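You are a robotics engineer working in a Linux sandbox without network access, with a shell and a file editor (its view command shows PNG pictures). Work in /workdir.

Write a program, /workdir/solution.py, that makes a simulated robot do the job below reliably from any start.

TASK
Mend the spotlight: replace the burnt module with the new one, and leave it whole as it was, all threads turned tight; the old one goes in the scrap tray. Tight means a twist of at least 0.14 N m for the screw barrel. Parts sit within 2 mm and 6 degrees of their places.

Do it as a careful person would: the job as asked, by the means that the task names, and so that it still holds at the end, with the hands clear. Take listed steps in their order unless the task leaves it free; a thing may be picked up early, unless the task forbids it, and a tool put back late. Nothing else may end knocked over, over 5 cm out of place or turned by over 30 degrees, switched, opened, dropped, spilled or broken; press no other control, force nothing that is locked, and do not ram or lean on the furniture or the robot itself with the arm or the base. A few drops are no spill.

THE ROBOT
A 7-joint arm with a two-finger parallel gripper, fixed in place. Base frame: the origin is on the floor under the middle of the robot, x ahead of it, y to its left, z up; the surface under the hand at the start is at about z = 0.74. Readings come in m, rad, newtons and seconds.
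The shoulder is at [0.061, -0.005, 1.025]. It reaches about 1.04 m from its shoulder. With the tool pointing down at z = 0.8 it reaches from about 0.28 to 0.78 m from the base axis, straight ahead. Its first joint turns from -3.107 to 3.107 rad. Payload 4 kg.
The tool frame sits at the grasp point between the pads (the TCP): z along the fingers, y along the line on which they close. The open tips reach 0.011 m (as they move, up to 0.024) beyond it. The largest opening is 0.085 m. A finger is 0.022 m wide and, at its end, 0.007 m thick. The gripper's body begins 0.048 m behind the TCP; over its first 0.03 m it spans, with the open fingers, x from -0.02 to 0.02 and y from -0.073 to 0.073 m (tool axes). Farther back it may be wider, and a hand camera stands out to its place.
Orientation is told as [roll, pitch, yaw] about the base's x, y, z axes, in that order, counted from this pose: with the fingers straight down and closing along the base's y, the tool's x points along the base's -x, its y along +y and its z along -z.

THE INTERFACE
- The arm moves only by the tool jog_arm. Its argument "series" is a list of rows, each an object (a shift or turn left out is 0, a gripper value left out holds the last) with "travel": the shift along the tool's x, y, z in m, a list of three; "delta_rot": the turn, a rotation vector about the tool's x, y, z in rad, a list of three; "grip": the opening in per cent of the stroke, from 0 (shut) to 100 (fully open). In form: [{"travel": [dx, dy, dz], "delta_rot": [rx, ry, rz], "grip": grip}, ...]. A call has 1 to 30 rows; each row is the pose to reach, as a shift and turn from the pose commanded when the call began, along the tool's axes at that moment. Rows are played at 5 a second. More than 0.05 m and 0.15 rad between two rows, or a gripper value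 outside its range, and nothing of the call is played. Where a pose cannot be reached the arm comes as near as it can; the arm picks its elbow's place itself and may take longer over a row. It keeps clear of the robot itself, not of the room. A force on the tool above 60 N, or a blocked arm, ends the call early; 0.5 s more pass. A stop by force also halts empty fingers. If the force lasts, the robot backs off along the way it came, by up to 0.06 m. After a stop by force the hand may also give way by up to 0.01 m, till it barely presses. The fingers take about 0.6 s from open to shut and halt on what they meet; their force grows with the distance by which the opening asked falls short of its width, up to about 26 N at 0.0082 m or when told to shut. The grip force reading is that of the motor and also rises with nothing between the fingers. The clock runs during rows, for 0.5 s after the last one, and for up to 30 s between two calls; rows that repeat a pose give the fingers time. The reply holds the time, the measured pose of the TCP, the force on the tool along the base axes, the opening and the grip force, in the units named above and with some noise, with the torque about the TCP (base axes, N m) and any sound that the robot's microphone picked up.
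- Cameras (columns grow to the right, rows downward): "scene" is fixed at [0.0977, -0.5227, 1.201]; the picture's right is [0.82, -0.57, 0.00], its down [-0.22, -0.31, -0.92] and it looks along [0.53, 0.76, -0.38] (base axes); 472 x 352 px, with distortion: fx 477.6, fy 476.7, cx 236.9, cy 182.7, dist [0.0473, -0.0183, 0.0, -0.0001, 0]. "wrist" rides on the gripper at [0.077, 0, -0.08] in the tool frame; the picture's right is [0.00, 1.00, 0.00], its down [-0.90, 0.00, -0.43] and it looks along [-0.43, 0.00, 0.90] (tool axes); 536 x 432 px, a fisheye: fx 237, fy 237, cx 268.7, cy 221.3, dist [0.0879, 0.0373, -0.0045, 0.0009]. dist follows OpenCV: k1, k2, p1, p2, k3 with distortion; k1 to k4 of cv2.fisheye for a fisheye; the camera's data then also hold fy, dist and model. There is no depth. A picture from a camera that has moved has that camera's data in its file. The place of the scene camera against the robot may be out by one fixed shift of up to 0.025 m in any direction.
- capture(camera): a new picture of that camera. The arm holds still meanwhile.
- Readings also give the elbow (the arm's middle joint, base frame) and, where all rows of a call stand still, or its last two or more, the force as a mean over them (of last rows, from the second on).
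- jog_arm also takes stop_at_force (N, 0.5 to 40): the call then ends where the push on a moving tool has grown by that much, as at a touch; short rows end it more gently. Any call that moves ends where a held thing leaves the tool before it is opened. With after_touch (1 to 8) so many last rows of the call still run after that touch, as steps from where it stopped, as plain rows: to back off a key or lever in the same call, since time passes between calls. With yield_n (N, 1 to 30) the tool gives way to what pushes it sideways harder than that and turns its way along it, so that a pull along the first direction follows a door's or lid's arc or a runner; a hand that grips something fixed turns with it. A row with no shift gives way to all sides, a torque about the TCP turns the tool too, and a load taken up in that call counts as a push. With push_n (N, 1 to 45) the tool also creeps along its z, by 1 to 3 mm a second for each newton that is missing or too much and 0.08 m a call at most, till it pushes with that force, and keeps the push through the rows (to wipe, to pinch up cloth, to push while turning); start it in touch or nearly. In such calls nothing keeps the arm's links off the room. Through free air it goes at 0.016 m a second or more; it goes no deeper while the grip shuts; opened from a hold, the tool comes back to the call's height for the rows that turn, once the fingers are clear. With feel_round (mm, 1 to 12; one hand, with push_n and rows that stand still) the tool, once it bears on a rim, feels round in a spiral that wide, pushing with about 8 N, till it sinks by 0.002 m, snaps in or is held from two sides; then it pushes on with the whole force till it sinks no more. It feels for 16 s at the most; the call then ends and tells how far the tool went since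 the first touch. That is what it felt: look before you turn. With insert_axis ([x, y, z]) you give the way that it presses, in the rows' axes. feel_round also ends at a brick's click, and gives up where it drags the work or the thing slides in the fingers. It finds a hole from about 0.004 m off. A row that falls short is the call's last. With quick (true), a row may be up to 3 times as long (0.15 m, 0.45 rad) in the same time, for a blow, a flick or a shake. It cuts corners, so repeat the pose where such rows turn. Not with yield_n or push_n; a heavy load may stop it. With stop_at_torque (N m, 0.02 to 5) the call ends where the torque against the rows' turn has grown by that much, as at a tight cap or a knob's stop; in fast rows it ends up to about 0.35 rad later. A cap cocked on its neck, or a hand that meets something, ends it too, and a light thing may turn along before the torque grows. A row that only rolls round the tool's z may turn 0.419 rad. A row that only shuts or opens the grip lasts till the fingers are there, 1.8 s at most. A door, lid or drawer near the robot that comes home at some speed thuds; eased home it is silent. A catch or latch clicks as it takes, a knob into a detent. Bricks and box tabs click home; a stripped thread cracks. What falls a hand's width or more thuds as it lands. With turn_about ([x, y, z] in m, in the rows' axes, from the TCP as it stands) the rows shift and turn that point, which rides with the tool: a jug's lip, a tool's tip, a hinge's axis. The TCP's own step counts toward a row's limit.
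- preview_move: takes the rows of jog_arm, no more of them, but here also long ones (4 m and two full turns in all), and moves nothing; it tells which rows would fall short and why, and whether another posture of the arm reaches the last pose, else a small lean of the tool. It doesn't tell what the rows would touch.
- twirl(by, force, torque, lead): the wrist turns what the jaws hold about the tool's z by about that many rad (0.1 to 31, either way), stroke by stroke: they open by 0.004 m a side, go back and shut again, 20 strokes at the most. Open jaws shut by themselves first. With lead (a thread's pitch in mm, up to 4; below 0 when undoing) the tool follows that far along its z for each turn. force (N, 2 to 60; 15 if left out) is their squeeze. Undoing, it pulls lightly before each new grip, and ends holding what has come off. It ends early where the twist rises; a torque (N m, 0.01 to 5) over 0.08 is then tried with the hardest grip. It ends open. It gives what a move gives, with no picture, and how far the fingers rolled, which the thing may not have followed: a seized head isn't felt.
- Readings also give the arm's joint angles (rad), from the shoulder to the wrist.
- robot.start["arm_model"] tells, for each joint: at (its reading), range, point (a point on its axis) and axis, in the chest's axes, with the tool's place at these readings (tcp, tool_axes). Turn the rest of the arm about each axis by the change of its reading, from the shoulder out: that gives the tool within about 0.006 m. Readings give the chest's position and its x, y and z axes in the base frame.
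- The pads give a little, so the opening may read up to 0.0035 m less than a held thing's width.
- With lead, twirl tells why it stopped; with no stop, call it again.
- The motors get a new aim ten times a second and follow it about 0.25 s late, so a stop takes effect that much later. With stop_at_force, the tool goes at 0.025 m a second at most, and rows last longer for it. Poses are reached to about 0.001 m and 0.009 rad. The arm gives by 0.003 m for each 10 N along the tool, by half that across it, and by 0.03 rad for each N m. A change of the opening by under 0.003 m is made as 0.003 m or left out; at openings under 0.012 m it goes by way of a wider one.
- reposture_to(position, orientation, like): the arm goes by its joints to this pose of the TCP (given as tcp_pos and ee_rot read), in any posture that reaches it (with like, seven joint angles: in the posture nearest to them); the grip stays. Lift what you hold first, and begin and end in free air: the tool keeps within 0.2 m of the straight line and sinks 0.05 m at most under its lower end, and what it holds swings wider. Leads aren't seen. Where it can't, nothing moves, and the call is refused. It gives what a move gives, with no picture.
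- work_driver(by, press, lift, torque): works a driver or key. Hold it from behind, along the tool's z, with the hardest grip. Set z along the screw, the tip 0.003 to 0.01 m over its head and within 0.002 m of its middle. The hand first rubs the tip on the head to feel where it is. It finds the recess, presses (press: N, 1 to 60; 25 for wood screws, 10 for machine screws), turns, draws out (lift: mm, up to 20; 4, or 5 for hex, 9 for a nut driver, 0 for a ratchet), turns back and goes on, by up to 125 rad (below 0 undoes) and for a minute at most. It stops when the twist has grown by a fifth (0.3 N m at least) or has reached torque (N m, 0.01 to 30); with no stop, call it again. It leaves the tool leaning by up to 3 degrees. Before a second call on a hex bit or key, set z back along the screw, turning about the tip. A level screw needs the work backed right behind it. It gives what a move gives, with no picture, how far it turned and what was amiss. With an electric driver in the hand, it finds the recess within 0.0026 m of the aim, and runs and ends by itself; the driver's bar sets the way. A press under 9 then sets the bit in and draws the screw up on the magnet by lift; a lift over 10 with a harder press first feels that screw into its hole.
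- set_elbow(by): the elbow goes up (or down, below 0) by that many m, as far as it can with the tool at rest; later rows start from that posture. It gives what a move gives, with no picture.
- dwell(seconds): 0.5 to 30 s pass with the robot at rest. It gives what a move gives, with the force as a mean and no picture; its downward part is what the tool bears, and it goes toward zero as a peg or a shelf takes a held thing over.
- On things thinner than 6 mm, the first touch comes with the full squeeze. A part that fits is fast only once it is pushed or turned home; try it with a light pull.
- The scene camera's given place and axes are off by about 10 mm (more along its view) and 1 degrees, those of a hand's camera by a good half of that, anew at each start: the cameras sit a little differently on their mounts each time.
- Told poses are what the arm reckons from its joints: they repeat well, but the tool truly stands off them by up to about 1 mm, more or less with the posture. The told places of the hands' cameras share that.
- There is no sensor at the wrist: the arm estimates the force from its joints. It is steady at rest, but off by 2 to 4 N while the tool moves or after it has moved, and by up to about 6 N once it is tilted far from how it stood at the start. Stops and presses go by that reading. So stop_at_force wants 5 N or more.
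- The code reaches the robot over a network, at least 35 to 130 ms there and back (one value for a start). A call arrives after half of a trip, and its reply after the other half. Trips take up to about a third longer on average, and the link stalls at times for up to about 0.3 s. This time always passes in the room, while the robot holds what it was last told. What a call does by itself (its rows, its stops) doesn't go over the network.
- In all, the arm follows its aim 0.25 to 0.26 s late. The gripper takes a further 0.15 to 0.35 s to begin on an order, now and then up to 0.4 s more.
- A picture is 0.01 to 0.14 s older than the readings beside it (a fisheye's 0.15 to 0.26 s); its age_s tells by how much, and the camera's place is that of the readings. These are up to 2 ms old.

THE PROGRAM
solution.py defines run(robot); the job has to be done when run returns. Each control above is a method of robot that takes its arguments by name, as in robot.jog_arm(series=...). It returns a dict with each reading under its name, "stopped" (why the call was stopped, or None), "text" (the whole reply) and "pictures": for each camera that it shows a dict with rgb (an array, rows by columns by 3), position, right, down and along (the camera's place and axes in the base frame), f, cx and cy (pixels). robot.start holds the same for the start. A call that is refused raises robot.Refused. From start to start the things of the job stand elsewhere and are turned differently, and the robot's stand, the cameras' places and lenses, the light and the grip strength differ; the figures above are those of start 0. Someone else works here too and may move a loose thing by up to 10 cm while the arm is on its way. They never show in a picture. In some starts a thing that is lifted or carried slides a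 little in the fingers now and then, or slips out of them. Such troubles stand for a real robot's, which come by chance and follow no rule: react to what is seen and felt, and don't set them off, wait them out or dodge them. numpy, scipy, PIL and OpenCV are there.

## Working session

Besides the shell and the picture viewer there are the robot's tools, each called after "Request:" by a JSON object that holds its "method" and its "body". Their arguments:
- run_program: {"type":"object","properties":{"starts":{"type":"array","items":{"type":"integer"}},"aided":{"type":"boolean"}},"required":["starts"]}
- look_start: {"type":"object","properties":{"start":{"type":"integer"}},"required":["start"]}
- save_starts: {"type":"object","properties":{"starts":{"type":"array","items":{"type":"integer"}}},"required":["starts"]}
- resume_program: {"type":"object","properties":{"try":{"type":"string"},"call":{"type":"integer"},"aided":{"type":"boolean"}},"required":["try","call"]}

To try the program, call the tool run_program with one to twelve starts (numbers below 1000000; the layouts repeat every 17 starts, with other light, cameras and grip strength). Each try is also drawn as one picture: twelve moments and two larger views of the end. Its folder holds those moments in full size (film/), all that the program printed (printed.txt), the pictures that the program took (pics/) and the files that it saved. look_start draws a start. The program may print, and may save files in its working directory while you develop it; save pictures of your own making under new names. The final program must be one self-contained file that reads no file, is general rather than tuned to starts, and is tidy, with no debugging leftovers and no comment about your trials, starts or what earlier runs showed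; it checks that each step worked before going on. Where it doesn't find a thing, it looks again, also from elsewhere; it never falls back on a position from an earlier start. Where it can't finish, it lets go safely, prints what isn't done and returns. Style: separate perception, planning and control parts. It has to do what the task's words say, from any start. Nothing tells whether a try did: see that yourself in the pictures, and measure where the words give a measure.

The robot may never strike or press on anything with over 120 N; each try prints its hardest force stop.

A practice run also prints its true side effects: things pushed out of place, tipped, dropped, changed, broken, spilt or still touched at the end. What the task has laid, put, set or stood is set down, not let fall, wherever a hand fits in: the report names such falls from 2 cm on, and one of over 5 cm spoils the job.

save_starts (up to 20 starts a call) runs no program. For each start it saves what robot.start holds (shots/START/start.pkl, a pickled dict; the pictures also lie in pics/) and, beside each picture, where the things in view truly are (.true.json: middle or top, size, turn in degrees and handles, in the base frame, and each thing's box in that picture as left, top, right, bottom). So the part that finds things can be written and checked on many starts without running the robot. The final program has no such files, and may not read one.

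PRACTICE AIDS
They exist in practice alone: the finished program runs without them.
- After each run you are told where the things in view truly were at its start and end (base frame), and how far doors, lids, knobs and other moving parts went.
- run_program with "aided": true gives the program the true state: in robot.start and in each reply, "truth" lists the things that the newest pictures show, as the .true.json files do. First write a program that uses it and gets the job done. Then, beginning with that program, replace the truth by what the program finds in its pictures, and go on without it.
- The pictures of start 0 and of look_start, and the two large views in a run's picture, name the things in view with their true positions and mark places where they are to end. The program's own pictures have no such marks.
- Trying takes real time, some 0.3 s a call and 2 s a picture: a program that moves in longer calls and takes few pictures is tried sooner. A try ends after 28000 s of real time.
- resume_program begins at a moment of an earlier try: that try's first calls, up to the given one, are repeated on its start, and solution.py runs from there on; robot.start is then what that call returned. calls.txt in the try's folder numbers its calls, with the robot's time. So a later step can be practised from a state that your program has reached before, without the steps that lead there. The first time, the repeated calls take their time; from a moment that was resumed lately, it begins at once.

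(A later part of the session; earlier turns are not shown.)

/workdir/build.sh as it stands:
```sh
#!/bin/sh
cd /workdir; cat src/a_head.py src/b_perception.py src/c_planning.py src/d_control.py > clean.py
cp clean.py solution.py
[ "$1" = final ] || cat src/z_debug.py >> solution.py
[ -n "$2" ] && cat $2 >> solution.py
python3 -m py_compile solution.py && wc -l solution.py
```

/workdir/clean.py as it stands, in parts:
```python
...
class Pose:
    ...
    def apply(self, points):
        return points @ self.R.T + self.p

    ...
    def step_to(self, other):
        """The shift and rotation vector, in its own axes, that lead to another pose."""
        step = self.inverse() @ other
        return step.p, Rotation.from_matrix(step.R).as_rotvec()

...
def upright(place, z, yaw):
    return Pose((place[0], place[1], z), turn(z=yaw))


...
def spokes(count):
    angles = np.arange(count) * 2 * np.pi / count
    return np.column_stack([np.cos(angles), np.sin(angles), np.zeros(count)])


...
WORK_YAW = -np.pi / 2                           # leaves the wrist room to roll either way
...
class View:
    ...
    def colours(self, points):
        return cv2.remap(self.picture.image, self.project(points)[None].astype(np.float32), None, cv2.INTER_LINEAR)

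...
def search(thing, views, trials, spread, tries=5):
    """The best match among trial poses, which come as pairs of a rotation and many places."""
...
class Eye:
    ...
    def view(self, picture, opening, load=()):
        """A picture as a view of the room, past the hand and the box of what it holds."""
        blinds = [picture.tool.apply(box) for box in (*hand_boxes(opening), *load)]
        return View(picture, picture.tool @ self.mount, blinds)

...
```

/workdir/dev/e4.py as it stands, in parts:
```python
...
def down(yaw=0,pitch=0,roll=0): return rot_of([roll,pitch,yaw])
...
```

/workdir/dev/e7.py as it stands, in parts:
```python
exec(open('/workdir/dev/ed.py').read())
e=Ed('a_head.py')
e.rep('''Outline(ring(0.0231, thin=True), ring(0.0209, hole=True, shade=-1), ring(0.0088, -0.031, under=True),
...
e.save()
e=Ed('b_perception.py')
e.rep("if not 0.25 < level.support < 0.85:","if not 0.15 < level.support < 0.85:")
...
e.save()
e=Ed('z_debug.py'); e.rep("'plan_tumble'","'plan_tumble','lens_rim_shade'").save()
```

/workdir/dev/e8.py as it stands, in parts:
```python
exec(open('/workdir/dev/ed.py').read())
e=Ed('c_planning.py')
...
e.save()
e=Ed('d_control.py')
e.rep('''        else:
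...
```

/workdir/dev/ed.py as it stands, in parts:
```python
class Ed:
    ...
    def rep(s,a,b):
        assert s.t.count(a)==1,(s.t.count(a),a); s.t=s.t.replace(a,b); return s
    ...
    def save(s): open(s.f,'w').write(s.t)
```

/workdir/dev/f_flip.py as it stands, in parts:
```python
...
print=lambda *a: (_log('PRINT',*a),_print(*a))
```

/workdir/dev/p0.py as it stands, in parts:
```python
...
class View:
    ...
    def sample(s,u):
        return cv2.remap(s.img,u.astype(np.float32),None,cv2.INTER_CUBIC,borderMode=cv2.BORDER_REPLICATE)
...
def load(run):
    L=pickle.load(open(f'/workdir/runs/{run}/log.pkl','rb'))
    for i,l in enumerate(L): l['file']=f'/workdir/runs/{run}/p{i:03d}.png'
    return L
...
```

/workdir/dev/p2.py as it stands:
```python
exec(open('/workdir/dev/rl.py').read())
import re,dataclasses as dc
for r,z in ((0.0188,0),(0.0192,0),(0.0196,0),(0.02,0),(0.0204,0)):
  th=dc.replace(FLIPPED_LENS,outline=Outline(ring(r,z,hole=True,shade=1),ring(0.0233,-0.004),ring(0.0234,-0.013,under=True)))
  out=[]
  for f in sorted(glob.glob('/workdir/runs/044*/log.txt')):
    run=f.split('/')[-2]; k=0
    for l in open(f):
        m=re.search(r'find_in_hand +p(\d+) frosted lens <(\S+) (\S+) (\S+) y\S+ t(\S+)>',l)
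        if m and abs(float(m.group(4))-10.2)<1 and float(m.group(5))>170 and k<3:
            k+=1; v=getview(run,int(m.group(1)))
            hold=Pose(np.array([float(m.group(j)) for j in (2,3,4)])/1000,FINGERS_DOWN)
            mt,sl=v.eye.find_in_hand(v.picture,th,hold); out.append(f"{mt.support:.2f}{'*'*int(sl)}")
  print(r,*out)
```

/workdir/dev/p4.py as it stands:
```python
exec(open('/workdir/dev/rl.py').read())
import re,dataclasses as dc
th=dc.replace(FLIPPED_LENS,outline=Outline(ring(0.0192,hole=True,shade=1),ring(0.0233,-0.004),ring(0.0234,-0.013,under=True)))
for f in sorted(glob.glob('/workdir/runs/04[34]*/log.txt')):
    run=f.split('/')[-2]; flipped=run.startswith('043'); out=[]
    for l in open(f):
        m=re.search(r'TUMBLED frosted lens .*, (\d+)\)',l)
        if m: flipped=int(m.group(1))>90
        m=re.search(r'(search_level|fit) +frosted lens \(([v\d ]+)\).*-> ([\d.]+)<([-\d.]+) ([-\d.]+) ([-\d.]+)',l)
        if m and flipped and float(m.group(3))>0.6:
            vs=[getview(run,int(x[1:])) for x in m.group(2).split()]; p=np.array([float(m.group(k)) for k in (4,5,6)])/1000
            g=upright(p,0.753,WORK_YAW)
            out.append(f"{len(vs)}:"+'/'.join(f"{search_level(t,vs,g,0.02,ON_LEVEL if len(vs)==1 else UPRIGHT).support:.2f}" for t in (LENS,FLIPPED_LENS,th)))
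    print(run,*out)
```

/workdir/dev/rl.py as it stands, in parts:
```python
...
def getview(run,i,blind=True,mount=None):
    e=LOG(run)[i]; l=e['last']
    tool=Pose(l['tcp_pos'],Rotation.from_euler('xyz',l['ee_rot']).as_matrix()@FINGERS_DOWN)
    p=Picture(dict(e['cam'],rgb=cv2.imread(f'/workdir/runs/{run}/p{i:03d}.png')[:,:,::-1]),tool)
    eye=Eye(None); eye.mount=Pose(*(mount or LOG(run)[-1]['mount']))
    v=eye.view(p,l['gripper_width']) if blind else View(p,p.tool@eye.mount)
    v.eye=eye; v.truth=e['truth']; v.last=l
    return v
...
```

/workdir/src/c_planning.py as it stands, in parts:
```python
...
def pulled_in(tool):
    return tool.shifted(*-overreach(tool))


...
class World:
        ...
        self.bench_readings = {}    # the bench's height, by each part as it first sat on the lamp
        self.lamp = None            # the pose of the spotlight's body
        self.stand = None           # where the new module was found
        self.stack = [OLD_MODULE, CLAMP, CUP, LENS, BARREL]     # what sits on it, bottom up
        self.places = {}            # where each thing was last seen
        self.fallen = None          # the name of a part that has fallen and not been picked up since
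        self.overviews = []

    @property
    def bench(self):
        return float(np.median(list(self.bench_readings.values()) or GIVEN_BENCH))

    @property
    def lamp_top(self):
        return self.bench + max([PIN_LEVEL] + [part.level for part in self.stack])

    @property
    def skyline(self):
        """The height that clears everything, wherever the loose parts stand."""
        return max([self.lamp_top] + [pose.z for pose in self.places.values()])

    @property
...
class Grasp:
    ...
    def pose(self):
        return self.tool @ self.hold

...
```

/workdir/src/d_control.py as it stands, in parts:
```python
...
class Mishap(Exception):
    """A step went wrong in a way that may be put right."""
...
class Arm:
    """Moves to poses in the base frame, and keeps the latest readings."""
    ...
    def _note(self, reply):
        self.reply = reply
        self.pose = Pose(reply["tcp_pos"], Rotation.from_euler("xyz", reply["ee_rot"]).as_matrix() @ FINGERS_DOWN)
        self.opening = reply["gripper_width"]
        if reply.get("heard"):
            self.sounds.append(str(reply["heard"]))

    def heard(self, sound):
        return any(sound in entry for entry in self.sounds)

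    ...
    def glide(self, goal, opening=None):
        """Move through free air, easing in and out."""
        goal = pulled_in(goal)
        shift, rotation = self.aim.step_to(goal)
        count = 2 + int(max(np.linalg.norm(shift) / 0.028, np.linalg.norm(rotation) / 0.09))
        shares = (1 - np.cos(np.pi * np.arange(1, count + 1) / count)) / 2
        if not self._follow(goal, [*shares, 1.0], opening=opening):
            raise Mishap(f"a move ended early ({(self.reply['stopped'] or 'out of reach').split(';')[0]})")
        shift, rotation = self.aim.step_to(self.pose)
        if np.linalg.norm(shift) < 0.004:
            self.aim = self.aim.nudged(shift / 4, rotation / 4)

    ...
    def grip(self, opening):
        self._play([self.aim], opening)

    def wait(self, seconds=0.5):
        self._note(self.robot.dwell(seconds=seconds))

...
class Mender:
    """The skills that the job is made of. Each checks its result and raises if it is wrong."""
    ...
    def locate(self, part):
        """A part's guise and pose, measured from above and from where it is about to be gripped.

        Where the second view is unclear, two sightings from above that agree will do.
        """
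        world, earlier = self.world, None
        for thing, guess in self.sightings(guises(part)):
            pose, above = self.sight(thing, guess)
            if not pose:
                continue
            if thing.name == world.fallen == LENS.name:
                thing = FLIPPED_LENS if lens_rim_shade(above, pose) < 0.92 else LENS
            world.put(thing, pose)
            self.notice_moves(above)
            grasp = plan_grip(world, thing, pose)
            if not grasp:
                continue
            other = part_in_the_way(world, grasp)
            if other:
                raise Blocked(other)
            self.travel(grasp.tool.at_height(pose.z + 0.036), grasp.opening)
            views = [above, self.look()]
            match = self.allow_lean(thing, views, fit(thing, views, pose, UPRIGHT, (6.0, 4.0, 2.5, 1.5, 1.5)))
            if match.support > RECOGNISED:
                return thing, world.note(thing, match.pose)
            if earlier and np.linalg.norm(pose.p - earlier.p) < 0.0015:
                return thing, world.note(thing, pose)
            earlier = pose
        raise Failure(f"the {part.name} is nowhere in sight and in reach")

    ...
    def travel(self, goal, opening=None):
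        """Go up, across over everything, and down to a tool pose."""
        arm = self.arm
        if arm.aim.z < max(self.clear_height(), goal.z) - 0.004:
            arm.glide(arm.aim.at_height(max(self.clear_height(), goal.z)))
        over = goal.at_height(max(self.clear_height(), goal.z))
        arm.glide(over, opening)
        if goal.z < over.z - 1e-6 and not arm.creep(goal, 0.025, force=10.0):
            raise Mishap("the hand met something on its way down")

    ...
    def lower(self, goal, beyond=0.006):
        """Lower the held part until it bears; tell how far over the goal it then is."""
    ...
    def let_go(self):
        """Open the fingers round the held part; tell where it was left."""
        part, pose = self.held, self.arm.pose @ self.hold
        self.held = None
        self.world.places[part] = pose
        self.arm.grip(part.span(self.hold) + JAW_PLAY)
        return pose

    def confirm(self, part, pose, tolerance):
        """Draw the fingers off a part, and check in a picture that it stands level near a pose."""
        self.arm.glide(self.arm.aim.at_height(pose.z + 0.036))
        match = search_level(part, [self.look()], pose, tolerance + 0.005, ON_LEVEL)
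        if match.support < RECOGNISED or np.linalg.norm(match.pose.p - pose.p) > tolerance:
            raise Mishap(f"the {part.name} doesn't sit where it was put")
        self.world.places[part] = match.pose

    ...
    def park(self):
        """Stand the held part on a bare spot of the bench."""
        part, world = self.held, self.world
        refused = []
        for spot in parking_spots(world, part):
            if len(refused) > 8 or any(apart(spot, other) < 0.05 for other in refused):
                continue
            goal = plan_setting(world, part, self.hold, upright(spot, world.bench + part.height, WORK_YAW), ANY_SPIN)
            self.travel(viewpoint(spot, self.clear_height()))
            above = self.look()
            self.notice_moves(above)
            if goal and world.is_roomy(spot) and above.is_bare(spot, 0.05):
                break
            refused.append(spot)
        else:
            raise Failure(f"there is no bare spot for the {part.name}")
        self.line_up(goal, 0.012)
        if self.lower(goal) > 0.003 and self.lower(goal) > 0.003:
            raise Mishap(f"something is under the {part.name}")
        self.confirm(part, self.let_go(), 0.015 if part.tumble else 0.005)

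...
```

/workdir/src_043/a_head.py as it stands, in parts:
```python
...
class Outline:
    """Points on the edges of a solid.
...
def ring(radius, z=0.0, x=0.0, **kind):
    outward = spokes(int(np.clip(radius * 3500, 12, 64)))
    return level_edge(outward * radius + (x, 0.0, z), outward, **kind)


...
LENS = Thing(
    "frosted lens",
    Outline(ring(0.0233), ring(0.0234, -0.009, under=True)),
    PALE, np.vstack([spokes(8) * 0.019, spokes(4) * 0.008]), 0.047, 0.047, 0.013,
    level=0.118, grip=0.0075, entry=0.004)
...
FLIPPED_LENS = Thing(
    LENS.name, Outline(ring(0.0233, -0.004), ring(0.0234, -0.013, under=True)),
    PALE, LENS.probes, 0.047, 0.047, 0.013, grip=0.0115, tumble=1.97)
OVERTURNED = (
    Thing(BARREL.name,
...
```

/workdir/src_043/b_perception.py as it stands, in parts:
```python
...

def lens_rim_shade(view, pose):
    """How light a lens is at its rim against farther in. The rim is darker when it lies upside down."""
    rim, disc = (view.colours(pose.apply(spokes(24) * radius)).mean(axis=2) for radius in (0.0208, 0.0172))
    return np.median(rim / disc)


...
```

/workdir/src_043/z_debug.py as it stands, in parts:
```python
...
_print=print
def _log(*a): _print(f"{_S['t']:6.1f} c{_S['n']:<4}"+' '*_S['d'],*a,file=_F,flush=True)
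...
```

View /workdir/v/a.png

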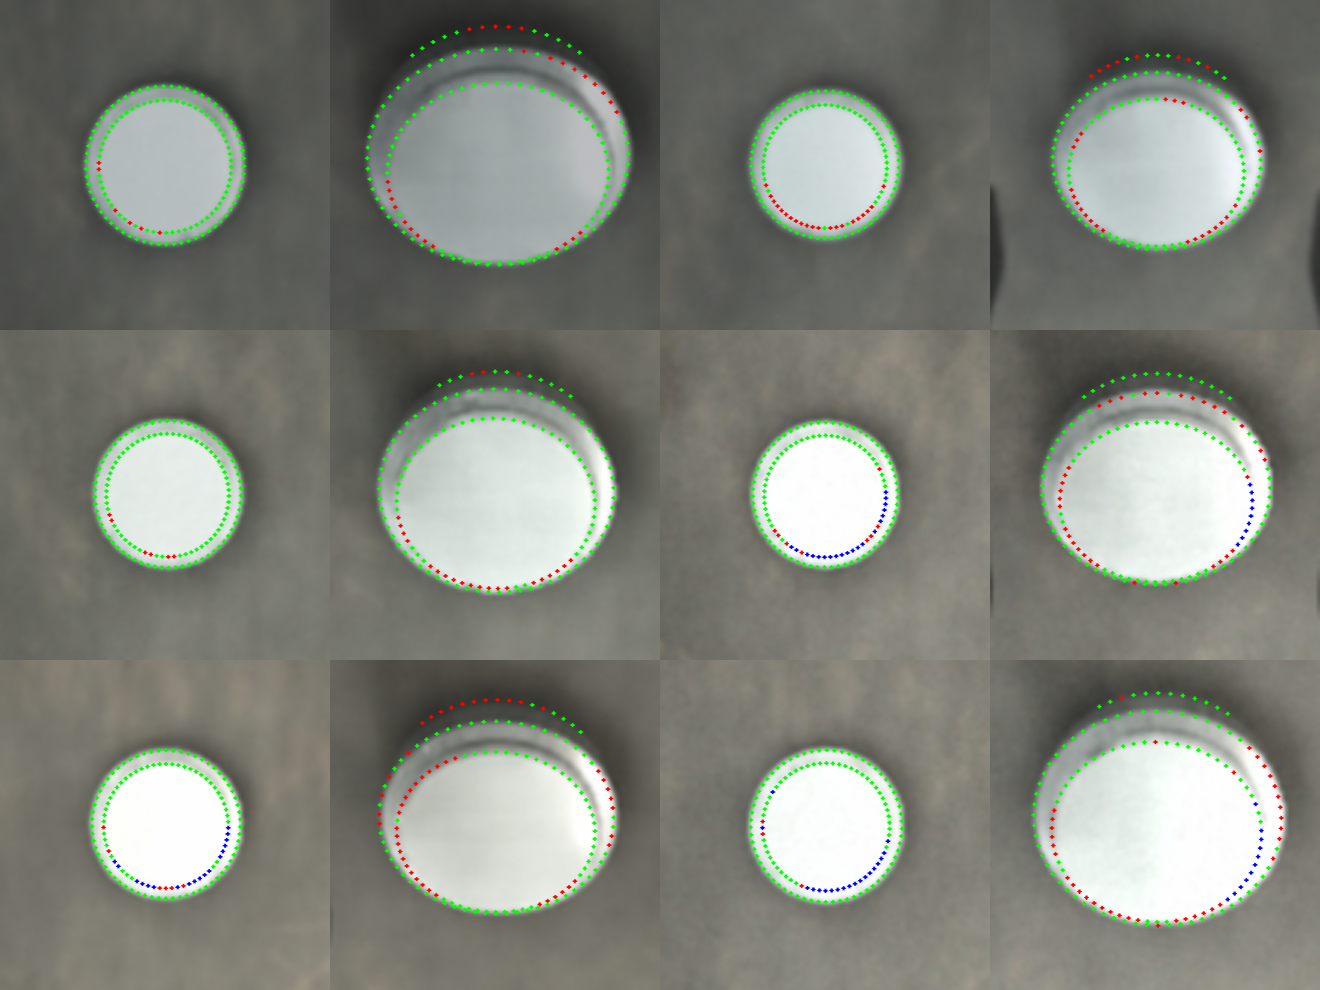

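```bash
cd /workdir && sed -i 's/ring(0.0192,hole=True,shade=1)/ring(0.0192,under=True,shade=-1)/' dev/p4.py && python3 dev/p4.py && sed -i 's/ring(r,z,hole=True,shade=1)/ring(r,z,under=True,shade=-1)/; s/((0.0188,0),(0.0192,0),(0.0196,0),(0.02,0),(0.0204,0))/((0.019,0),(0.0192,0))/' dev/p2.py && python3 dev/p2.py
cat > dev/p5.py <<'EOF'
exec(open('/workdir/dev/rl.py').read())
import re
def sh(view,pose):
    rim, disc = (view.colours(pose.apply(spokes(24) * radius)).mean(axis=2) for radius in (0.0208, 0.0172))
    return np.percentile(rim/disc,[15,25,35,50])
R=[];Fl=[]
for f in sorted(glob.glob('/workdir/runs/0[23]*/log.txt')):
    run=f.split('/')[-2]; L=open(f).read().splitlines()
    for i,l in enumerate(L):
        m=re.search(r'search_level +frosted lens \(v(\d+)\).*-> ([\d.]+)<([-\d.]+) ([-\d.]+) ([-\d.]+)',l)
        if m and '> sight' in L[i-1] and float(m.group(2))>0.62 and float(m.group(5))<770:
            try: v=getview(run,int(m.group(1)))
            except Exception: continue
            p=np.array([float(m.group(k)) for k in (3,4,5)])/1000
            R.append(sh(v,upright(p,p[2],WORK_YAW)))
for f in sorted(glob.glob('/workdir/runs/04[34]*/log.txt')):
    run=f.split('/')[-2]
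    for l in open(f):
        m=re.search(r'lens_rim_shade v(\d+) <(\S+) (\S+) (\S+) .*-> (\S+)',l)
        if m:
            p=np.array([float(m.group(k)) for k in (2,3,4)])/1000
            (Fl if float(m.group(5))<0.96 else R).append(sh(getview(run,int(m.group(1))),upright(p,p[2],WORK_YAW)))
np.set_printoptions(precision=3)
print(np.sort(R,axis=0)[:5]); print(np.sort(Fl,axis=0)[-5:])
EOF
python3 dev/p5.py
```

```text
043_start100 1:0.96/0.96/0.95 1:0.76/0.76/0.81 1:0.93/0.93/0.94 1:0.76/0.76/0.81 2:1.00/1.00/1.00 1:1.00/1.00/1.00 1:1.00/1.00/1.00 2:0.82/0.82/0.82 1:0.86/0.87/0.92
044_start138 2:0.88/0.88/0.88 1:1.00/1.00/1.00 1:1.00/1.00/1.00 2:0.85/0.85/0.90
044_start146 2:0.89/0.89/0.90 1:1.00/1.00/1.00 1:1.00/1.00/1.00 2:0.89/0.89/0.90 2:0.89/0.89/0.90 2:0.89/0.89/0.90 2:0.82/0.82/0.75 1:1.00/1.00/1.00 1:1.00/1.00/1.00 1:1.00/1.00/1.00 2:0.81/0.81/0.82 1:0.81/0.82/0.77
044_start150 2:1.00/1.00/1.00 1:1.00/1.00/1.00 1:1.00/1.00/1.00 2:0.91/0.91/0.95 1:0.95/0.95/0.98
044_start157 2:0.93/0.93/0.94 1:1.00/1.00/1.00 1:1.00/1.00/1.00 2:0.91/0.91/0.95 1:0.87/0.87/0.90
044_start162 2:0.94/0.94/0.95 1:1.00/1.00/1.00 1:1.00/1.00/1.00 2:0.82/0.82/0.92 1:0.89/0.90/0.94
044_start164 2:1.00/1.00/1.00 1:1.00/1.00/1.00 1:1.00/1.00/1.00 2:0.89/0.89/0.93 1:0.88/0.91/0.95
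044_start176 2:0.93/0.93/0.94 1:1.00/1.00/1.00 1:1.00/1.00/1.00 2:0.97/0.97/0.97
044_start185 2:1.00/1.00/1.00 1:1.00/1.00/1.00 1:1.00/1.00/1.00 2:0.83/0.83/0.85 1:0.86/0.86/0.86 2:1.00/1.00/1.00 1:1.00/1.00/1.00 1:1.00/1.00/1.00 2:0.84/0.83/0.84 1:0.86/0.87/0.89
0.019 0.77 0.60 0.62 0.68 0.52 0.52 0.83 0.68 0.72 0.76 0.61 0.65 0.79 0.69 0.63 0.81 0.72 0.76 0.88 0.72 0.65 0.71 0.63 0.65
0.0192 0.81 0.61 0.64 0.69 0.52 0.53 0.89 0.67 0.77 0.79 0.65 0.67 0.83 0.70 0.64 0.86 0.72 0.77 0.89 0.72 0.65 0.72 0.67 0.66
[[0.911 0.964 0.975 0.982]
 [0.917 0.966 0.976 0.985]
 [0.924 0.967 0.979 0.986]
 [0.928 0.968 0.979 0.987]
 [0.929 0.969 0.98  0.988]]
[[0.831 0.863 0.877 0.912]
 [0.839 0.864 0.892 0.913]
 [0.846 0.873 0.899 0.914]
 [0.878 0.883 0.9   0.921]
 [0.899 0.92  0.931 0.938]]
```

```bash
cd /workdir && cat > /tmp/e.py <<'EOF'
exec(open('/workdir/dev/ed.py').read())
Ed('a_head.py').rep('''    LENS.name, Outline(ring(0.0233, -0.004), ring(0.0234, -0.013, under=True)),
''','''    LENS.name,
    Outline(ring(0.0192, under=True, shade=-1), ring(0.0233, -0.004), ring(0.0234, -0.013, under=True)),
''').save()
Ed('b_perception.py').rep('''def lens_rim_shade(view, pose):
    """How light a lens is at its rim against farther in. The rim is darker when it lies upside down."""
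''','''def is_lens_flipped(view, pose):
    """Whether a lens lies upside down: its rim is then darker than the raised disc within."""
''').rep("    return np.median(rim / disc)\n","    return np.percentile(rim / disc, 35) < 0.955\n").save()
Ed('d_control.py').rep("lens_rim_shade(above, pose) < 0.92","is_lens_flipped(above, pose)").rep(
"if self.lower(goal) > 0.003 and self.lower(goal) > 0.003:","if self.lower(goal, 0.03) > 0.003 and self.lower(goal, 0.03) > 0.003:").save()
Ed('z_debug.py').rep('lens_rim_shade','is_lens_flipped').save()
EOF
python3 /tmp/e.py; awk '{c=substr($2,2)+0} c>=140 && c<=166' runs/044_start185/log.txt | sed 's/  */ /g' | cut -c1-230; echo ......; awk '{c=substr($2,2)+0} c>=296 && c<=330' runs/044_start185/log.txt | sed 's/  */ /g' | cut -c1-230
```

```text
 244.0 c140 . jog_arm {'stop_at_force': 6.0} [441.9 236.6 764.5] [0.001, -0.002, -1.574] F [1.3, -1.1, 0.4] T [0.06, 0.3, 0.22] w 0.0469 40.1 stopped in row 14: the force on the tool changed by as much as was asked; the commanded 
 244.0 c141 = find_in_hand p38 frosted lens <0.2 0.0 9.9 y-0.0 t179.8> -> (0.66<0.0 0.1 10.1 y0.0 t179.8> False)
 244.0 c141 = lower -> 0.0001
 244.0 c141 > let_go 
 245.5 c142 . jog_arm {} [442. 236.6 764.5] [0.001, -0.002, -1.574] F [1.6, -1.2, 0.0] T [0.06, 0.31, 0.22] w 0.0612 0.1 
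 245.5 c142 = let_go -> <442.0 236.8 754.6 y-90.2 t0.1>
 245.5 c142 > confirm frosted lens <442.0 236.8 754.6 y-90.2 t0.1> 0.0150
 246.6 c144 = search_level frosted lens (v39) <442.0 236.8 754.6 y-90.2 t0.1> 0.0200 (..) -> 0.86<442.1 236.5 754.5 y-90.2 t0.0>
 246.6 c144 > tumble frosted lens
 246.6 c144 = plan_tumble frosted lens -> (<442.1 225.3 762.6 y-90.0 t117.0> o61 <442.1 95.3 770.5 y-90.0 t130.2>)
 257.4 c147 . jog_arm {'stop_at_force': 10.0} [442.6 225.4 770. ] [-0.007, 1.098, -1.573] F [-0.4, 1.2, -0.2] T [-0.1, -0.12, -0.06] w 0.0612 0.1 
 259.2 c148 . jog_arm {'stop_at_force': 6.0} [442.5 225.2 762.2] [-0.007, 1.098, -1.573] F [-0.4, 2.0, 0.0] T [-0.2, -0.06, 0.01] w 0.0612 0.0 
 259.2 c148 > shut_on frosted lens <442.1 236.5 754.5 y-90.2 t0.0>
 260.8 c149 . jog_arm {} [442.5 225.2 762.2] [-0.007, 1.098, -1.575] F [-0.5, 2.0, 0.1] T [-0.19, -0.04, 0.0] w 0.0469 39.6 
 260.8 c150 = find_in_hand p40 frosted lens <-1.7 -0.0 13.6 y-0.0 t117.2> -> (0.83<-2.1 -0.0 12.0 y0.0 t117.3> True)
 270.8 c153 . jog_arm {'stop_at_force': 10.0} [442.2 95.1 860.9] [-0.002, -0.875, -1.567] F [2.4, -1.3, 0.8] T [0.14, 0.17, -0.02] w 0.0352 0.1 HEARD thud stopped in row 10: the held thing left the tool; the commanded pose is now 
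 270.8 c153 !! RAISE tumble the hand met something on its way down
 270.8 c153 PRINT Trying again: the hand met something on its way down.
 270.8 c153 > recover 
 272.4 c154 . dwell [442.2 95.1 860.9] [0.0, -0.873, -1.569] F [2.5, -1.3, 1.1] T [0.17, 0.21, -0.02] w 0.0 32.0 
 273.7 c155 . jog_arm {} [442.2 95.1 860.9] [0.0, -0.873, -1.569] F [2.5, -1.3, 1.0] T [0.16, 0.21, -0.03] w 0.04 0.2 
 278.4 c158 > notice_moves v41
 278.4 c158 = search_level screw barrel (v41) <576.8 325.6 805.3 y-90.0 t0.0> 0.1200 (..) ([0.6497 0.4344 0.761 ] [0.4422 0.0951 0.8636]) -> 0.00<0.0 0.0 0.0 y-0.0 t0.0>
 278.4 c158 > fetch frosted lens
 278.4 c158 > pick frosted lens
 278.4 c158 > locate frosted lens
 278.4 c158 > look_twice [0.4422 0.0951 1.08 ] 0.9616
 282.1 c162 = look_twice -> (v42 v43)
 282.1 c162 = search_level frosted lens (v42 v43) <442.2 95.1 754.6 y-90.0 t0.0> 0.3500 -> 1.00<449.2 181.1 753.6 y-90.0 t0.0>
 282.1 c162 = search_leaning frosted lens (v42 v43) 1.00<449.2 181.1 753.6 y-90.0 t0.0> -> 1.00<449.2 181.1 753.6 y-90.0 t0.0>
 282.1 c162 > sight frosted lens <449.2 181.1 753.6 y-90.0 t0.0>
 284.2 c164 = search_level frosted lens (v44) <449.2 181.1 753.6 y-90.0 t0.0> 0.0200 (..) -> 1.00<449.5 180.5 753.6 y-90.0 t0.0>
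 284.2 c164 = search_leaning frosted lens (v44) 1.00<449.5 180.5 753.6 y-90.0 t0.0> -> 1.00<449.5 180.5 753.6 y-90.0 t0.0>
 284.2 c164 = sight -> (<449.5 180.5 753.6 y-90.0 t0.0> v44)
 284.2 c164 = lens_rim_shade v44 <449.5 180.5 753.6 y-90.0 t0.0> -> 0.8917457
 284.2 c164 > notice_moves v44
 284.2 c164 = search_level screw barrel (v44) <576.8 325.6 805.3 y-90.0 t0.0> 0.1200 (..) ([0.6497 0.4344 0.761 ] [0.4495 0.1805 0.7536]) -> 0.00<0.0 0.0 0.0 y-0.0 t0.0>
 284.2 c164 = search_level frosted lens (v44) <449.5 180.5 753.6 y-90.0 t0.0> 0.1200 (..) ([0.6497 0.4344 0.761 ] [0.5768 0.3256 0.8053]) -> 1.00<449.4 180.3 754.1 y-90.0 t0.0>
 284.2 c164 = plan_grip frosted lens <449.5 180.5 753.6 y-90.0 t0.0> -> <449.5 180.5 763.7 y-90.0 t180.0> o61
 290.6 c166 . jog_arm {'stop_at_force': 10.0} [448.6 180.1 789. ] [0.002, 0.002, -1.571] F [1.7, -1.8, -0.5] T [0.23, 0.13, 0.18] w 0.0607 0.1 
......
 493.6 c296 . jog_arm {'stop_at_force': 10.0} [426.9 -4.8 785.5] [0.002, 0.0, -1.573] F [1.2, -0.9, 1.5] T [-0.05, 0.22, 0.24] w 0.044 0.0 
 493.6 c297 fit module clamp (v86 v87) <426.9 -4.4 750.1 y-90.2 t0.0> -> 0.97<426.9 -4.5 749.8 y-90.2 t0.0>
 493.6 c297 = search_leaning module clamp (v86 v87) 0.97<426.9 -4.5 749.8 y-90.2 t0.0> -> 0.97<426.9 -4.5 749.8 y-90.2 t0.0>
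 493.6 c297 = locate -> (module clamp <426.9 -4.5 749.8 y-90.2 t0.0>)
 493.6 c297 > reach_round module clamp <426.9 -4.5 749.8 y-90.2 t0.0>
 493.6 c297 = plan_grip module clamp <426.9 -4.5 749.8 y-90.2 t0.0> -> <426.9 -4.5 766.0 y-90.2 t180.0> o44
 496.0 c299 . jog_arm {'stop_at_force': 8.0} [427.5 -4.5 765.9] [0.002, 0.0, -1.573] F [0.4, -1.1, 1.7] T [0.04, -0.06, 0.18] w 0.044 0.0 
 496.0 c299 > shut_on module clamp <426.9 -4.5 749.8 y-90.2 t0.0>
 497.7 c300 . jog_arm {} [427. -4.8 766.2] [0.002, 0.0, -1.573] F [0.0, -1.4, 1.0] T [0.03, -0.07, 0.19] w 0.0299 39.5 
 497.7 c301 = find_in_hand p88 module clamp <0.3 -0.0 16.4 y-0.0 t180.0> -> (0.99<-0.3 0.1 16.2 y-0.1 t180.0> False)
 501.1 c304 = find_in_hand p89 module clamp <-0.3 0.1 16.2 y-0.1 t180.0> -> (0.97<-0.6 0.1 16.6 y-0.1 t179.9> False)
 501.1 c304 > park 
 501.1 c304 = plan_setting module clamp <-0.3 0.1 16.2 y-0.1 t180.0> <516.6 431.1 750.3 y-90.0 t0.0> [..] -> <516.6 431.1 750.3 y-90.0 t0.0>
 505.0 c306 = find_in_hand p90 module clamp <-0.3 0.1 16.2 y-0.1 t180.0> -> (0.94<-0.7 0.0 16.6 y-0.1 t180.0> False)
 505.0 c306 > notice_moves v90
 505.0 c306 = search_level screw barrel (v90) <576.8 325.6 805.3 y-90.0 t0.0> 0.1200 (..) ([0.6497 0.4344 0.761 ] [0.5163 0.221 0.7535] [0.4566 0.3262 0.7711]) -> 0.91<588.2 387.3 805.0 y-90.0 t0.0>
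 505.0 c306 = search_level frosted lens (v90) <516.3 221.0 753.5 y-90.0 t0.0> 0.1200 (..) ([0.6497 0.4344 0.761 ] [0.5882 0.3873 0.805 ] [0.4566 0.3262 0.7711]) -> 0.95<516.1 224.2 753.4 y-90.1 t0.0>
 505.0 c306 = search_level reflector cup (v90) <456.6 326.2 771.1 y-90.0 t0.0> 0.1200 (..) ([0.6497 0.4344 0.761 ] [0.5882 0.3873 0.805 ] [0.5163 0.221 0.7535]) -> 0.76<456.8 327.0 771.2 y-90.0 t0.0>
 505.0 c306 = plan_setting module clamp <-0.3 0.1 16.2 y-0.1 t180.0> <441.6 131.1 750.3 y-90.0 t0.0> [..] -> <441.6 131.1 750.3 y-90.0 t0.0>
 508.7 c308 = find_in_hand p91 module clamp <-0.3 0.1 16.2 y-0.1 t180.0> -> (0.94<-0.6 0.0 16.6 y-0.1 t179.9> False)
 508.7 c308 > notice_moves v91
 508.7 c308 = search_level screw barrel (v91) <588.2 387.3 805.0 y-90.0 t0.0> 0.1200 (..) ([0.6497 0.4344 0.761 ] [0.5163 0.221 0.7535] [0.4566 0.3262 0.7711]) -> 0.00<0.0 0.0 0.0 y-0.0 t0.0>
 508.7 c308 = search_level frosted lens (v91) <516.3 221.0 753.5 y-90.0 t0.0> 0.1200 (..) ([0.6497 0.4344 0.761 ] [0.5882 0.3873 0.805 ] [0.4566 0.3262 0.7711]) -> 1.00<516.5 221.4 753.9 y-90.2 t0.0>
 508.7 c308 = search_level reflector cup (v91) <456.6 326.2 771.1 y-90.0 t0.0> 0.1200 (..) ([0.6497 0.4344 0.761 ] [0.5882 0.3873 0.805 ] [0.5163 0.221 0.7535]) -> 0.00<0.0 0.0 0.0 y-0.0 t0.0>
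 508.7 c308 > line_up <441.6 131.1 750.3 y-90.0 t0.0> 0.0120
 514.4 c310 . jog_arm {'stop_at_force': 10.0} [441.9 131.4 780.1] [0.0, 0.0, -1.573] F [3.0, -2.0, 2.3] T [0.15, 0.43, 0.25] w 0.0299 39.5 
 514.4 c311 = find_in_hand p92 module clamp <-0.3 0.1 16.2 y-0.1 t180.0> -> (0.98<-0.6 0.0 16.6 y-0.1 t180.0> False)
 514.4 c311 = line_up -> v92
 514.4 c311 > lower <441.6 131.1 750.3 y-90.0 t0.0>
 517.8 c312 . jog_arm {'stop_at_force': 6.0} [441.8 131.5 766. ] [0.0, 0.0, -1.573] F [1.7, -2.2, 1.1] T [0.12, 0.22, 0.12] w 0.0299 40.1 stopped in row 14: the force on the tool changed by as much as was asked; the commanded po 
 517.8 c313 = find_in_hand p93 module clamp <-0.3 0.1 16.2 y-0.1 t180.0> -> (1.00<-0.6 0.0 16.6 y-0.0 t180.0> False)
 517.8 c313 = lower -> -0.0005
 517.8 c313 > let_go 
 519.2 c314 . jog_arm {} [441.9 131.5 766. ] [0.0, 0.0, -1.573] F [1.9, -2.1, 0.7] T [0.11, 0.23, 0.13] w 0.044 0.0 
 519.2 c314 = let_go -> <441.9 131.2 749.8 y-90.0 t0.0>
 519.2 c314 > confirm module clamp <441.9 131.2 749.8 y-90.0 t0.0> 0.0050
 520.4 c316 = search_level module clamp (v94) <441.9 131.2 749.8 y-90.0 t0.0> 0.0100 (..) -> 0.99<448.2 130.3 749.3 y-90.3 t0.0>
 520.4 c316 !! RAISE confirm the module clamp doesn't sit where it was put
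 520.4 c316 PRINT Trying again: the module clamp doesn't sit where it was put.
 520.4 c316 > recover 
 522.0 c317 . dwell [441.4 131.3 785.5] [0.0, 0.0, -1.573] F [1.9, -1.7, 0.3] T [0.18, 0.17, -0.02] w 0.044 0.1 
 523.2 c318 . jog_arm {} [441.4 131.3 785.5] [0.0, 0.0, -1.573] F [1.9, -1.7, 0.4] T [0.19, 0.17, -0.02] w 0.0513 0.1 
 526.7 c321 > notice_moves v95
 526.7 c321 = search_level screw barrel (v95) <588.2 387.3 805.0 y-90.0 t0.0> 0.1200 (..) ([0.6497 0.4344 0.761 ] [0.5163 0.221 0.7535] [0.4566 0.3262 0.7711] [0.4419 0.1312 0.7498]) -> 0.00<0.0 0.0 0.0 y-0.0 t0.0>
 526.7 c321 = search_level frosted lens (v95) <516.3 221.0 753.5 y-90.0 t0.0> 0.1200 (..) ([0.6497 0.4344 0.761 ] [0.5882 0.3873 0.805 ] [0.4566 0.3262 0.7711] [0.4419 0.1312 0.7498]) -> 0.87<516.1 222.5 754.0 y-90.0 t0.0>
 526.7 c321 = search_level reflector cup (v95) <456.6 326.2 771.1 y-90.0 t0.0> 0.1200 (..) ([0.6497 0.4344 0.761 ] [0.5882 0.3873 0.805 ] [0.5163 0.221 0.7535] [0.4419 0.1312 0.7498]) -> 0.00<0.0 0.0 0.0 y-0.0 t0.0>
 526.7 c321 = search_level module clamp (v95) <441.9 131.2 749.8 y-90.0 t0.0> 0.1200 (..) ([0.6497 0.4344 0.761 ] [0.5882 0.3873 0.805 ] [0.5163 0.221 0.7535] [0.4566 0.3262 0.7711]) -> 1.00<447.9 131.9 749.7 y-90.2 t0.0>
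 526.7 c321 > fetch module clamp
 526.7 c321 > pick module clamp
 526.7 c321 > locate module clamp
 526.7 c321 > sight module clamp <441.9 131.2 749.8 y-90.0 t0.0>
 528.6 c323 = search_level module clamp (v96) <441.9 131.2 749.8 y-90.0 t0.0> 0.0200 (..) -> 1.00<448.2 130.8 749.8 y-90.2 t0.0>
 528.6 c323 = sight -> (<448.2 130.8 749.8 y-90.2 t0.0> v96)
 528.6 c323 > notice_moves v96
 528.6 c323 = search_level screw barrel (v96) <588.2 387.3 805.0 y-90.0 t0.0> 0.1200 (..) ([0.6497 0.4344 0.761 ] [0.5163 0.221 0.7535] [0.4566 0.3262 0.7711] [0.4482 0.1308 0.7498]) -> 0.00<0.0 0.0 0.0 y-0.0 t0.0>
 528.6 c323 = search_level frosted lens (v96) <516.3 221.0 753.5 y-90.0 t0.0> 0.1200 (..) ([0.6497 0.4344 0.761 ] [0.5882 0.3873 0.805 ] [0.4566 0.3262 0.7711] [0.4482 0.1308 0.7498]) -> 1.00<516.7 221.6 753.9 y-90.2 t0.0>
 528.6 c323 = search_level reflector cup (v96) <456.6 326.2 771.1 y-90.0 t0.0> 0.1200 (..) ([0.6497 0.4344 0.761 ] [0.5882 0.3873 0.805 ] [0.5163 0.221 0.7535] [0.4482 0.1308 0.7498]) -> 0.00<0.0 0.0 0.0 y-0.0 t0.0>
 528.6 c323 = search_level module clamp (v96) <448.2 130.8 749.8 y-90.2 t0.0> 0.1200 (..) ([0.6497 0.4344 0.761 ] [0.5882 0.3873 0.805 ] [0.5163 0.221 0.7535] [0.4566 0.3262 0.7711]) -> 1.00<448.2 130.8 749.9 y-90.2 t0.0>
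 528.6 c323 = plan_grip module clamp <448.2 130.8 749.8 y-90.2 t0.0> -> <448.2 130.8 766.0 y-90.2 t180.0> o44
 534.4 c325 . jog_arm {'stop_at_force': 10.0} [447.9 130.7 785.4] [0.0, 0.0, -1.572] F [1.1, -1.1, 3.2] T [0.11, 0.18, 0.25] w 0.044 0.1 
 534.4 c326 fit module clamp (v96 v97) <448.2 130.8 749.8 y-90.2 t0.0> -> 1.00<448.2 130.8 749.4 y-90.2 t0.0>
 534.4 c326 = locate -> (module clamp <448.2 130.8 749.4 y-90.2 t0.0>)
 534.4 c326 > reach_round module clamp <448.2 130.8 749.4 y-90.2 t0.0>
 534.4 c326 = plan_grip module clamp <448.2 130.8 749.4 y-90.2 t0.0> -> <448.2 130.8 765.6 y-90.2 t180.0> o44
 536.8 c328 . jog_arm {'stop_at_force': 8.0} [447.9 131. 765.1] [0.0, 0.0, -1.572] F [1.5, -2.5, 0.7] T [0.21, 0.25, 0.13] w 0.044 0.1 
 536.8 c328 > shut_on module clamp <448.2 130.8 749.4 y-90.2 t0.0>
 538.5 c329 . jog_arm {} [447.8 131.1 765.3] [0.0, 0.0, -1.572] F [1.5, -2.6, 0.7] T [0.22, 0.25, 0.14] w 0.0299 40.4 
 538.5 c330 = find_in_hand p98 module clamp <-0.3 0.0 15.9 y-0.0 t179.9> -> (0.98<-1.0 -0.1 15.6 y0.1 t179.9> False)
```

```bash
cd /workdir && python3 - <<'EOF'
import pickle,glob
for f in sorted(glob.glob('runs/04[34]*/log.pkl')):
    L=pickle.load(open(f,'rb')); T={}
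    for e in L:
        if e['truth']: T.update(e['truth'])
    print(f.split('/')[1],*[f"{n.split()[-1]} {T[n]['foot_top_z']} {T[n]['tilt']}" for n in ('module','module clamp','reflector cup','frosted lens','screw barrel') if n in T])
print(T['module clamp'])
EOF
```

```text
043_start100 module [0.813, 0.816] 0 clamp [0.816, 0.825] 0 cup [0.818, 0.849] 0 lens [0.845, 0.858] 0 barrel [0.796, 0.862] 0
044_start138 module [0.758, 0.761] 0 clamp [0.816, 0.825] 0 cup [0.818, 0.849] 0 lens [0.747, 0.76] 180 barrel [0.74, 0.806] 0
044_start146 module [0.813, 0.816] 0 clamp [0.816, 0.825] 180 cup [0.818, 0.849] 0 lens [0.845, 0.858] 0 barrel [0.796, 0.862] 0
044_start150 module [0.813, 0.816] 0 clamp [0.816, 0.825] 180 cup [0.818, 0.849] 0 lens [0.845, 0.858] 0 barrel [0.796, 0.862] 0
044_start157 module [0.813, 0.816] 0 clamp [0.816, 0.825] 180 cup [0.818, 0.849] 0 lens [0.845, 0.858] 0 barrel [0.796, 0.862] 0
044_start162 module [0.813, 0.816] 0 clamp [0.816, 0.825] 180 cup [0.818, 0.849] 0 lens [0.845, 0.858] 0 barrel [0.796, 0.862] 0
044_start164 module [0.813, 0.816] 0 clamp [0.816, 0.825] 180 cup [0.818, 0.849] 0 lens [0.845, 0.858] 0 barrel [0.796, 0.862] 0
044_start176 module [0.758, 0.761] 0 clamp [0.816, 0.825] 0 cup [0.818, 0.849] 0 lens [0.751, 0.766] 179 barrel [0.74, 0.806] 0
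044_start185 module [0.813, 0.816] 0 clamp [0.816, 0.825] 180 cup [0.818, 0.849] 0 lens [0.845, 0.858] 0 barrel [0.796, 0.862] 0
{'name': 'module clamp', 'centre': [0.692, 0.23, 0.82], 'size': [0.038, 0.03, 0.009], 'yaw': 89.0, 'tilt': 180, 'foot_top_z': [0.816, 0.825]}
```

```bash
cd /workdir && cat > /tmp/e.py <<'EOF'
exec(open('/workdir/dev/ed.py').read())
Ed('d_control.py').rep("self.confirm(part, self.let_go(), 0.015 if part.tumble else 0.005)","self.confirm(part, self.let_go(), 0.015)").rep(
'''    def heard(self, sound):''','''    @property
    def halt(self):
        """Why the last move ended early."""
        return (self.reply["stopped"] or "out of reach").split(";")[0]

    def heard(self, sound):''').rep('''f"a move ended early ({(self.reply['stopped'] or 'out of reach').split(';')[0]})"''','''f"a move ended early ({self.halt})"''').rep(
'''Mishap("the hand met something on its way down")''','''Mishap(f"the way down ended early ({arm.halt})")''').save()
EOF
python3 /tmp/e.py; cat dev/f_slip.py; grep -h -B6 'left the tool' runs/0[234]*/log.txt | grep -E '> |left the tool' | sed 's/  */ /g' | cut -c1-150 | tail -50
```

```text
import random as _rnd
_R=_rnd.SystemRandom(); _I={'n':0,'first':_R.randrange(9),'armed':None,'last':None}
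_so=Mender.shut_on
def _so2(s,part,pose):
    _so(s,part,pose); key=(part.name,len(s.world.stack)-(part in s.world.stack))
    if key!=_I['last']:
        _I['last']=key
        if _I['n']>=_I['first']: _I['armed']=(s,part)
        _I['n']+=1
Mender.shut_on=_so2
_gl=Arm.glide
def _gl2(a,goal,opening=None):
    if _I['armed']:
        s,part=_I['armed']; _I['armed']=None; h=min(_R.uniform(0.01,0.045),goal.z-a.aim.z); where='lamp' if s.world.on_lamp(a.aim) else 'bench'
        _gl(a,a.aim.shifted(z=h)); a._play([a.aim.shifted(z=0.01)],a.opening+0.005); a.grip(0.0); a.wait(1.0); _gl(a,goal.at_height(max(goal.z,a.aim.z)))
        r=a.robot._r.capture(camera='scene'); _S['n']+=1; t=r['truth']; t=t['things'] if isinstance(t,dict) else t
        t=[(x.get('centre'),x.get('yaw'),x.get('tilt')) for x in t if x['name']=={'new module':'module'}.get(part.name,part.name)]
        _log('!! SLIP',part.name,where,round(h+0.012,3),'at',a.aim.p,t,a.sounds[-2:]); return
    return _gl(a,goal,opening)
Arm.glide=_gl2
print=lambda *a: _log('PRINT',*a)
 270.4 c136 . jog_arm {} [642.3 128.9 844.7] [-0.002, -0.005, -1.861] F [2.3, 1.1, 1.9] T [-0.25, 0.28, -0.55] w 0.058 23.0 stopped in row 12: the hel
 379.4 c268 = plan_grip screw barrel <446.4 155.0 805.5 y-90.0 t0.0> -> <446.4 155.0 785.0 y-90.0 t180.0> o72
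 383.6 c270 = take_hold -> <446.4 155.0 805.5 y-90.0 t0.0>
 383.6 c270 > shut_on screw barrel <446.4 155.0 805.5 y-90.0 t0.0>
 385.3 c272 = find_in_hand p86 screw barrel <0.4 0.0 -20.3 y-0.0 t179.9> -> (0.85<0.5 -0.1 -20.5 y-0.0 t180.0> False)
 388.7 c274 . jog_arm {} [446.3 155.5 930.8] [0.002, 0.0, -1.572] F [-0.2, -1.0, -1.7] T [0.32, -0.06, 0.1] w 0.0437 2.4 stopped in row 7: the held th
 491.3 c359 > shut_on screw barrel <547.3 56.3 806.7 y-90.0 t0.0>
 493.0 c361 = find_in_hand p110 screw barrel <-0.5 -0.0 -19.8 y-0.0 t179.9> -> (0.89<-0.8 -0.1 -19.7 y0.0 t179.6> False)
 501.9 c367 . jog_arm {} [547.3 55.6 887.9] [0.002, 0.002, -1.574] F [0.3, 2.3, -2.3] T [-0.25, 0.08, 0.06] w 0.0 34.2 stopped in row 3: the held thin
 383.7 c272 = plan_grip frosted lens <527.6 226.1 752.4 y-89.8 t0.0> -> <527.6 226.1 766.5 y-90.0 t180.0> o61
 386.5 c274 = take_hold -> <527.6 226.1 752.4 y-89.8 t0.0>
 386.5 c274 > shut_on frosted lens <527.6 226.1 752.4 y-89.8 t0.0>
 388.2 c276 = find_in_hand p86 frosted lens <0.1 -0.0 13.9 y-0.0 t179.7> -> (0.96<-0.0 -0.0 13.6 y-0.0 t179.7> False)
 391.4 c278 . jog_arm {} [527.4 226.5 868.6] [0.003, -0.002, -1.571] F [1.1, 0.6, -0.6] T [-0.02, 0.05, -0.02] w 0.0124 2.9 stopped in row 5: the held
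 500.0 c309 = plan_tumble burnt module -> (<451.5 -132.1 759.2 y-90.3 t117.0> o42 <451.5 -262.1 764.7 y-90.3 t130.2>)
 511.4 c313 > shut_on burnt module <451.6 -118.8 744.6 y-90.3 t0.0>
 513.1 c315 = find_in_hand p93 burnt module <-7.9 0.0 19.9 y-0.0 t117.0> -> (0.88<-9.1 -0.0 19.7 y0.0 t117.0> False)
 515.0 c316 . jog_arm {} [ 451.2 -131.9 875.7] [0.001, 1.096, -1.571] F [-1.6, -0.4, 0.2] T [-0.28, 0.03, -0.38] w 0.0 16.0 HEARD thud stopped in row 
 515.0 c316 !! RAISE tumble a move ended early (stopped in row 7: the held thing left the tool)
 515.0 c316 PRINT Trying again: a move ended early (stopped in row 7: the held thing left the tool).
 188.6 c108 > shut_on frosted lens <441.5 236.6 753.3 y-90.0 t0.0>
 190.3 c110 = find_in_hand p28 frosted lens <-2.5 0.0 13.6 y-0.0 t117.2> -> (0.91<-2.8 -0.1 13.3 y-0.0 t117.3> False)
 203.9 c114 . jog_arm {'stop_at_force': 6.0} [441.8 95.3 783. ] [-0.003, -0.869, -1.569] F [0.8, -0.7, -0.3] T [-0.22, 0.1, 0.19] w 0.0352 1.5 stopped
 246.6 c144 = plan_tumble frosted lens -> (<442.1 225.3 762.6 y-90.0 t117.0> o61 <442.1 95.3 770.5 y-90.0 t130.2>)
 259.2 c148 > shut_on frosted lens <442.1 236.5 754.5 y-90.2 t0.0>
 260.8 c150 = find_in_hand p40 frosted lens <-1.7 -0.0 13.6 y-0.0 t117.2> -> (0.83<-2.1 -0.0 12.0 y0.0 t117.3> True)
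 270.8 c153 . jog_arm {'stop_at_force': 10.0} [442.2 95.1 860.9] [-0.002, -0.875, -1.567] F [2.4, -1.3, 0.8] T [0.14, 0.17, -0.02] w 0.0352 0.1 HEARD 
 635.0 c394 = find_in_hand p119 burnt module <0.2 0.0 19.8 y-0.0 t180.0> -> (0.86<-0.2 -0.2 19.5 y0.1 t180.0> False)
 638.4 c397 = find_in_hand p120 burnt module <-0.2 -0.2 19.5 y0.1 t180.0> -> (0.79<-0.4 -0.2 19.6 y0.4 t180.0> False)
 638.4 c397 > scrap 
 638.4 c397 > locate_tray 
 638.4 c397 > spot scrap tray
 638.4 c397 > sight scrap tray <601.0 56.2 770.0 y-111.3 t0.0>
 640.4 c398 . jog_arm {} [577.2 -27.9 861.1] [-0.003, -0.004, -1.563] F [1.0, -1.8, -1.2] T [0.09, 0.1, 0.1] w 0.0 32.0 HEARD thud stopped in row 7: t
 640.4 c398 !! RAISE sight a move ended early (stopped in row 7: the held thing left the tool)
 640.4 c398 PRINT Trying again: a move ended early (stopped in row 7: the held thing left the tool).
```

```bash
cd /workdir && cat > dev/f_fall.py <<'EOF'

import random as _rnd
_R=_rnd.SystemRandom(); _I={'n':-1,'which':_R.sample(range(10),2),'count':None,'m':None,'depth':0}
def _things(r):
    t=r.get('truth'); t=t['things'] if isinstance(t,dict) else t
    return {x['name']:x for x in t}
_TN=lambda part:{'new module':'module'}.get(part.name,part.name)
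def _where(a,part):
    t=None
    for cam in ('scene','wrist'):
        t=t or _things(a.robot.capture(camera=cam)).get(_TN(part))
    return t and (t['centre'],t['tilt'])
_tu=Mender.tumble
def _tu2(s,thing):
    _tu(s,thing); s.arm.wait(1.0); _log('!! TUMBLED',thing.name,_where(s.arm,thing))
Mender.tumble=_tu2
_mv=Mender.move
def _mv2(s,part,put):
    if not _I['depth']:
        _I['n']+=1; _I['m']=s; _I['count']=_R.choice([0,0,1,1,2]) if _I['n'] in _I['which'] else None
    _I['depth']+=1
    try: _mv(s,part,put)
    finally: _I['depth']-=1
Mender.move=_mv2
_gl=Arm.glide
def _gl2(a,goal,opening=None):
    m=_I['m']
    if m and m.held and _I['count'] is not None:
        _I['count']-=1
        if _I['count']<0:
            _I['count']=None; sh,ro=a.aim.step_to(pulled_in(goal))
            count=2+int(max(np.linalg.norm(sh)/0.028,np.linalg.norm(ro)/0.09)); shares=(1-np.cos(np.pi*np.arange(1,count+1)/count))/2
            k=_R.randrange(count+1); shares=[0,0,*shares,1,1,1][:k+4]
            rows=[{'travel':(sh*s).tolist(),'delta_rot':(ro*s).tolist(),'grip':0.0 if i<k else float(100*(a.opening+0.006)/0.085)} for i,s in enumerate(shares)]
            a._note(a.robot.jog_arm(series=rows)); a.aim=a.pose; a.wait(1.0); a.grip(0.0); a.wait(1.0)
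            _log('!! DROP',m.held.name,'step',_I['n'],'from',a.pose.p,_where(a,m.held),'lamp',m.world.lamp.p[:2])
            raise Mishap('forced drop of the '+m.held.name)
    return _gl(a,goal,opening)
Arm.glide=_gl2
print=lambda *a: (_log('PRINT',*a),a[0].startswith(('Stop','The spot')) and _print(*a))
EOF
./build.sh dev dev/f_fall.py; cp -r src src_045
```

```text
1639 solution.py
```

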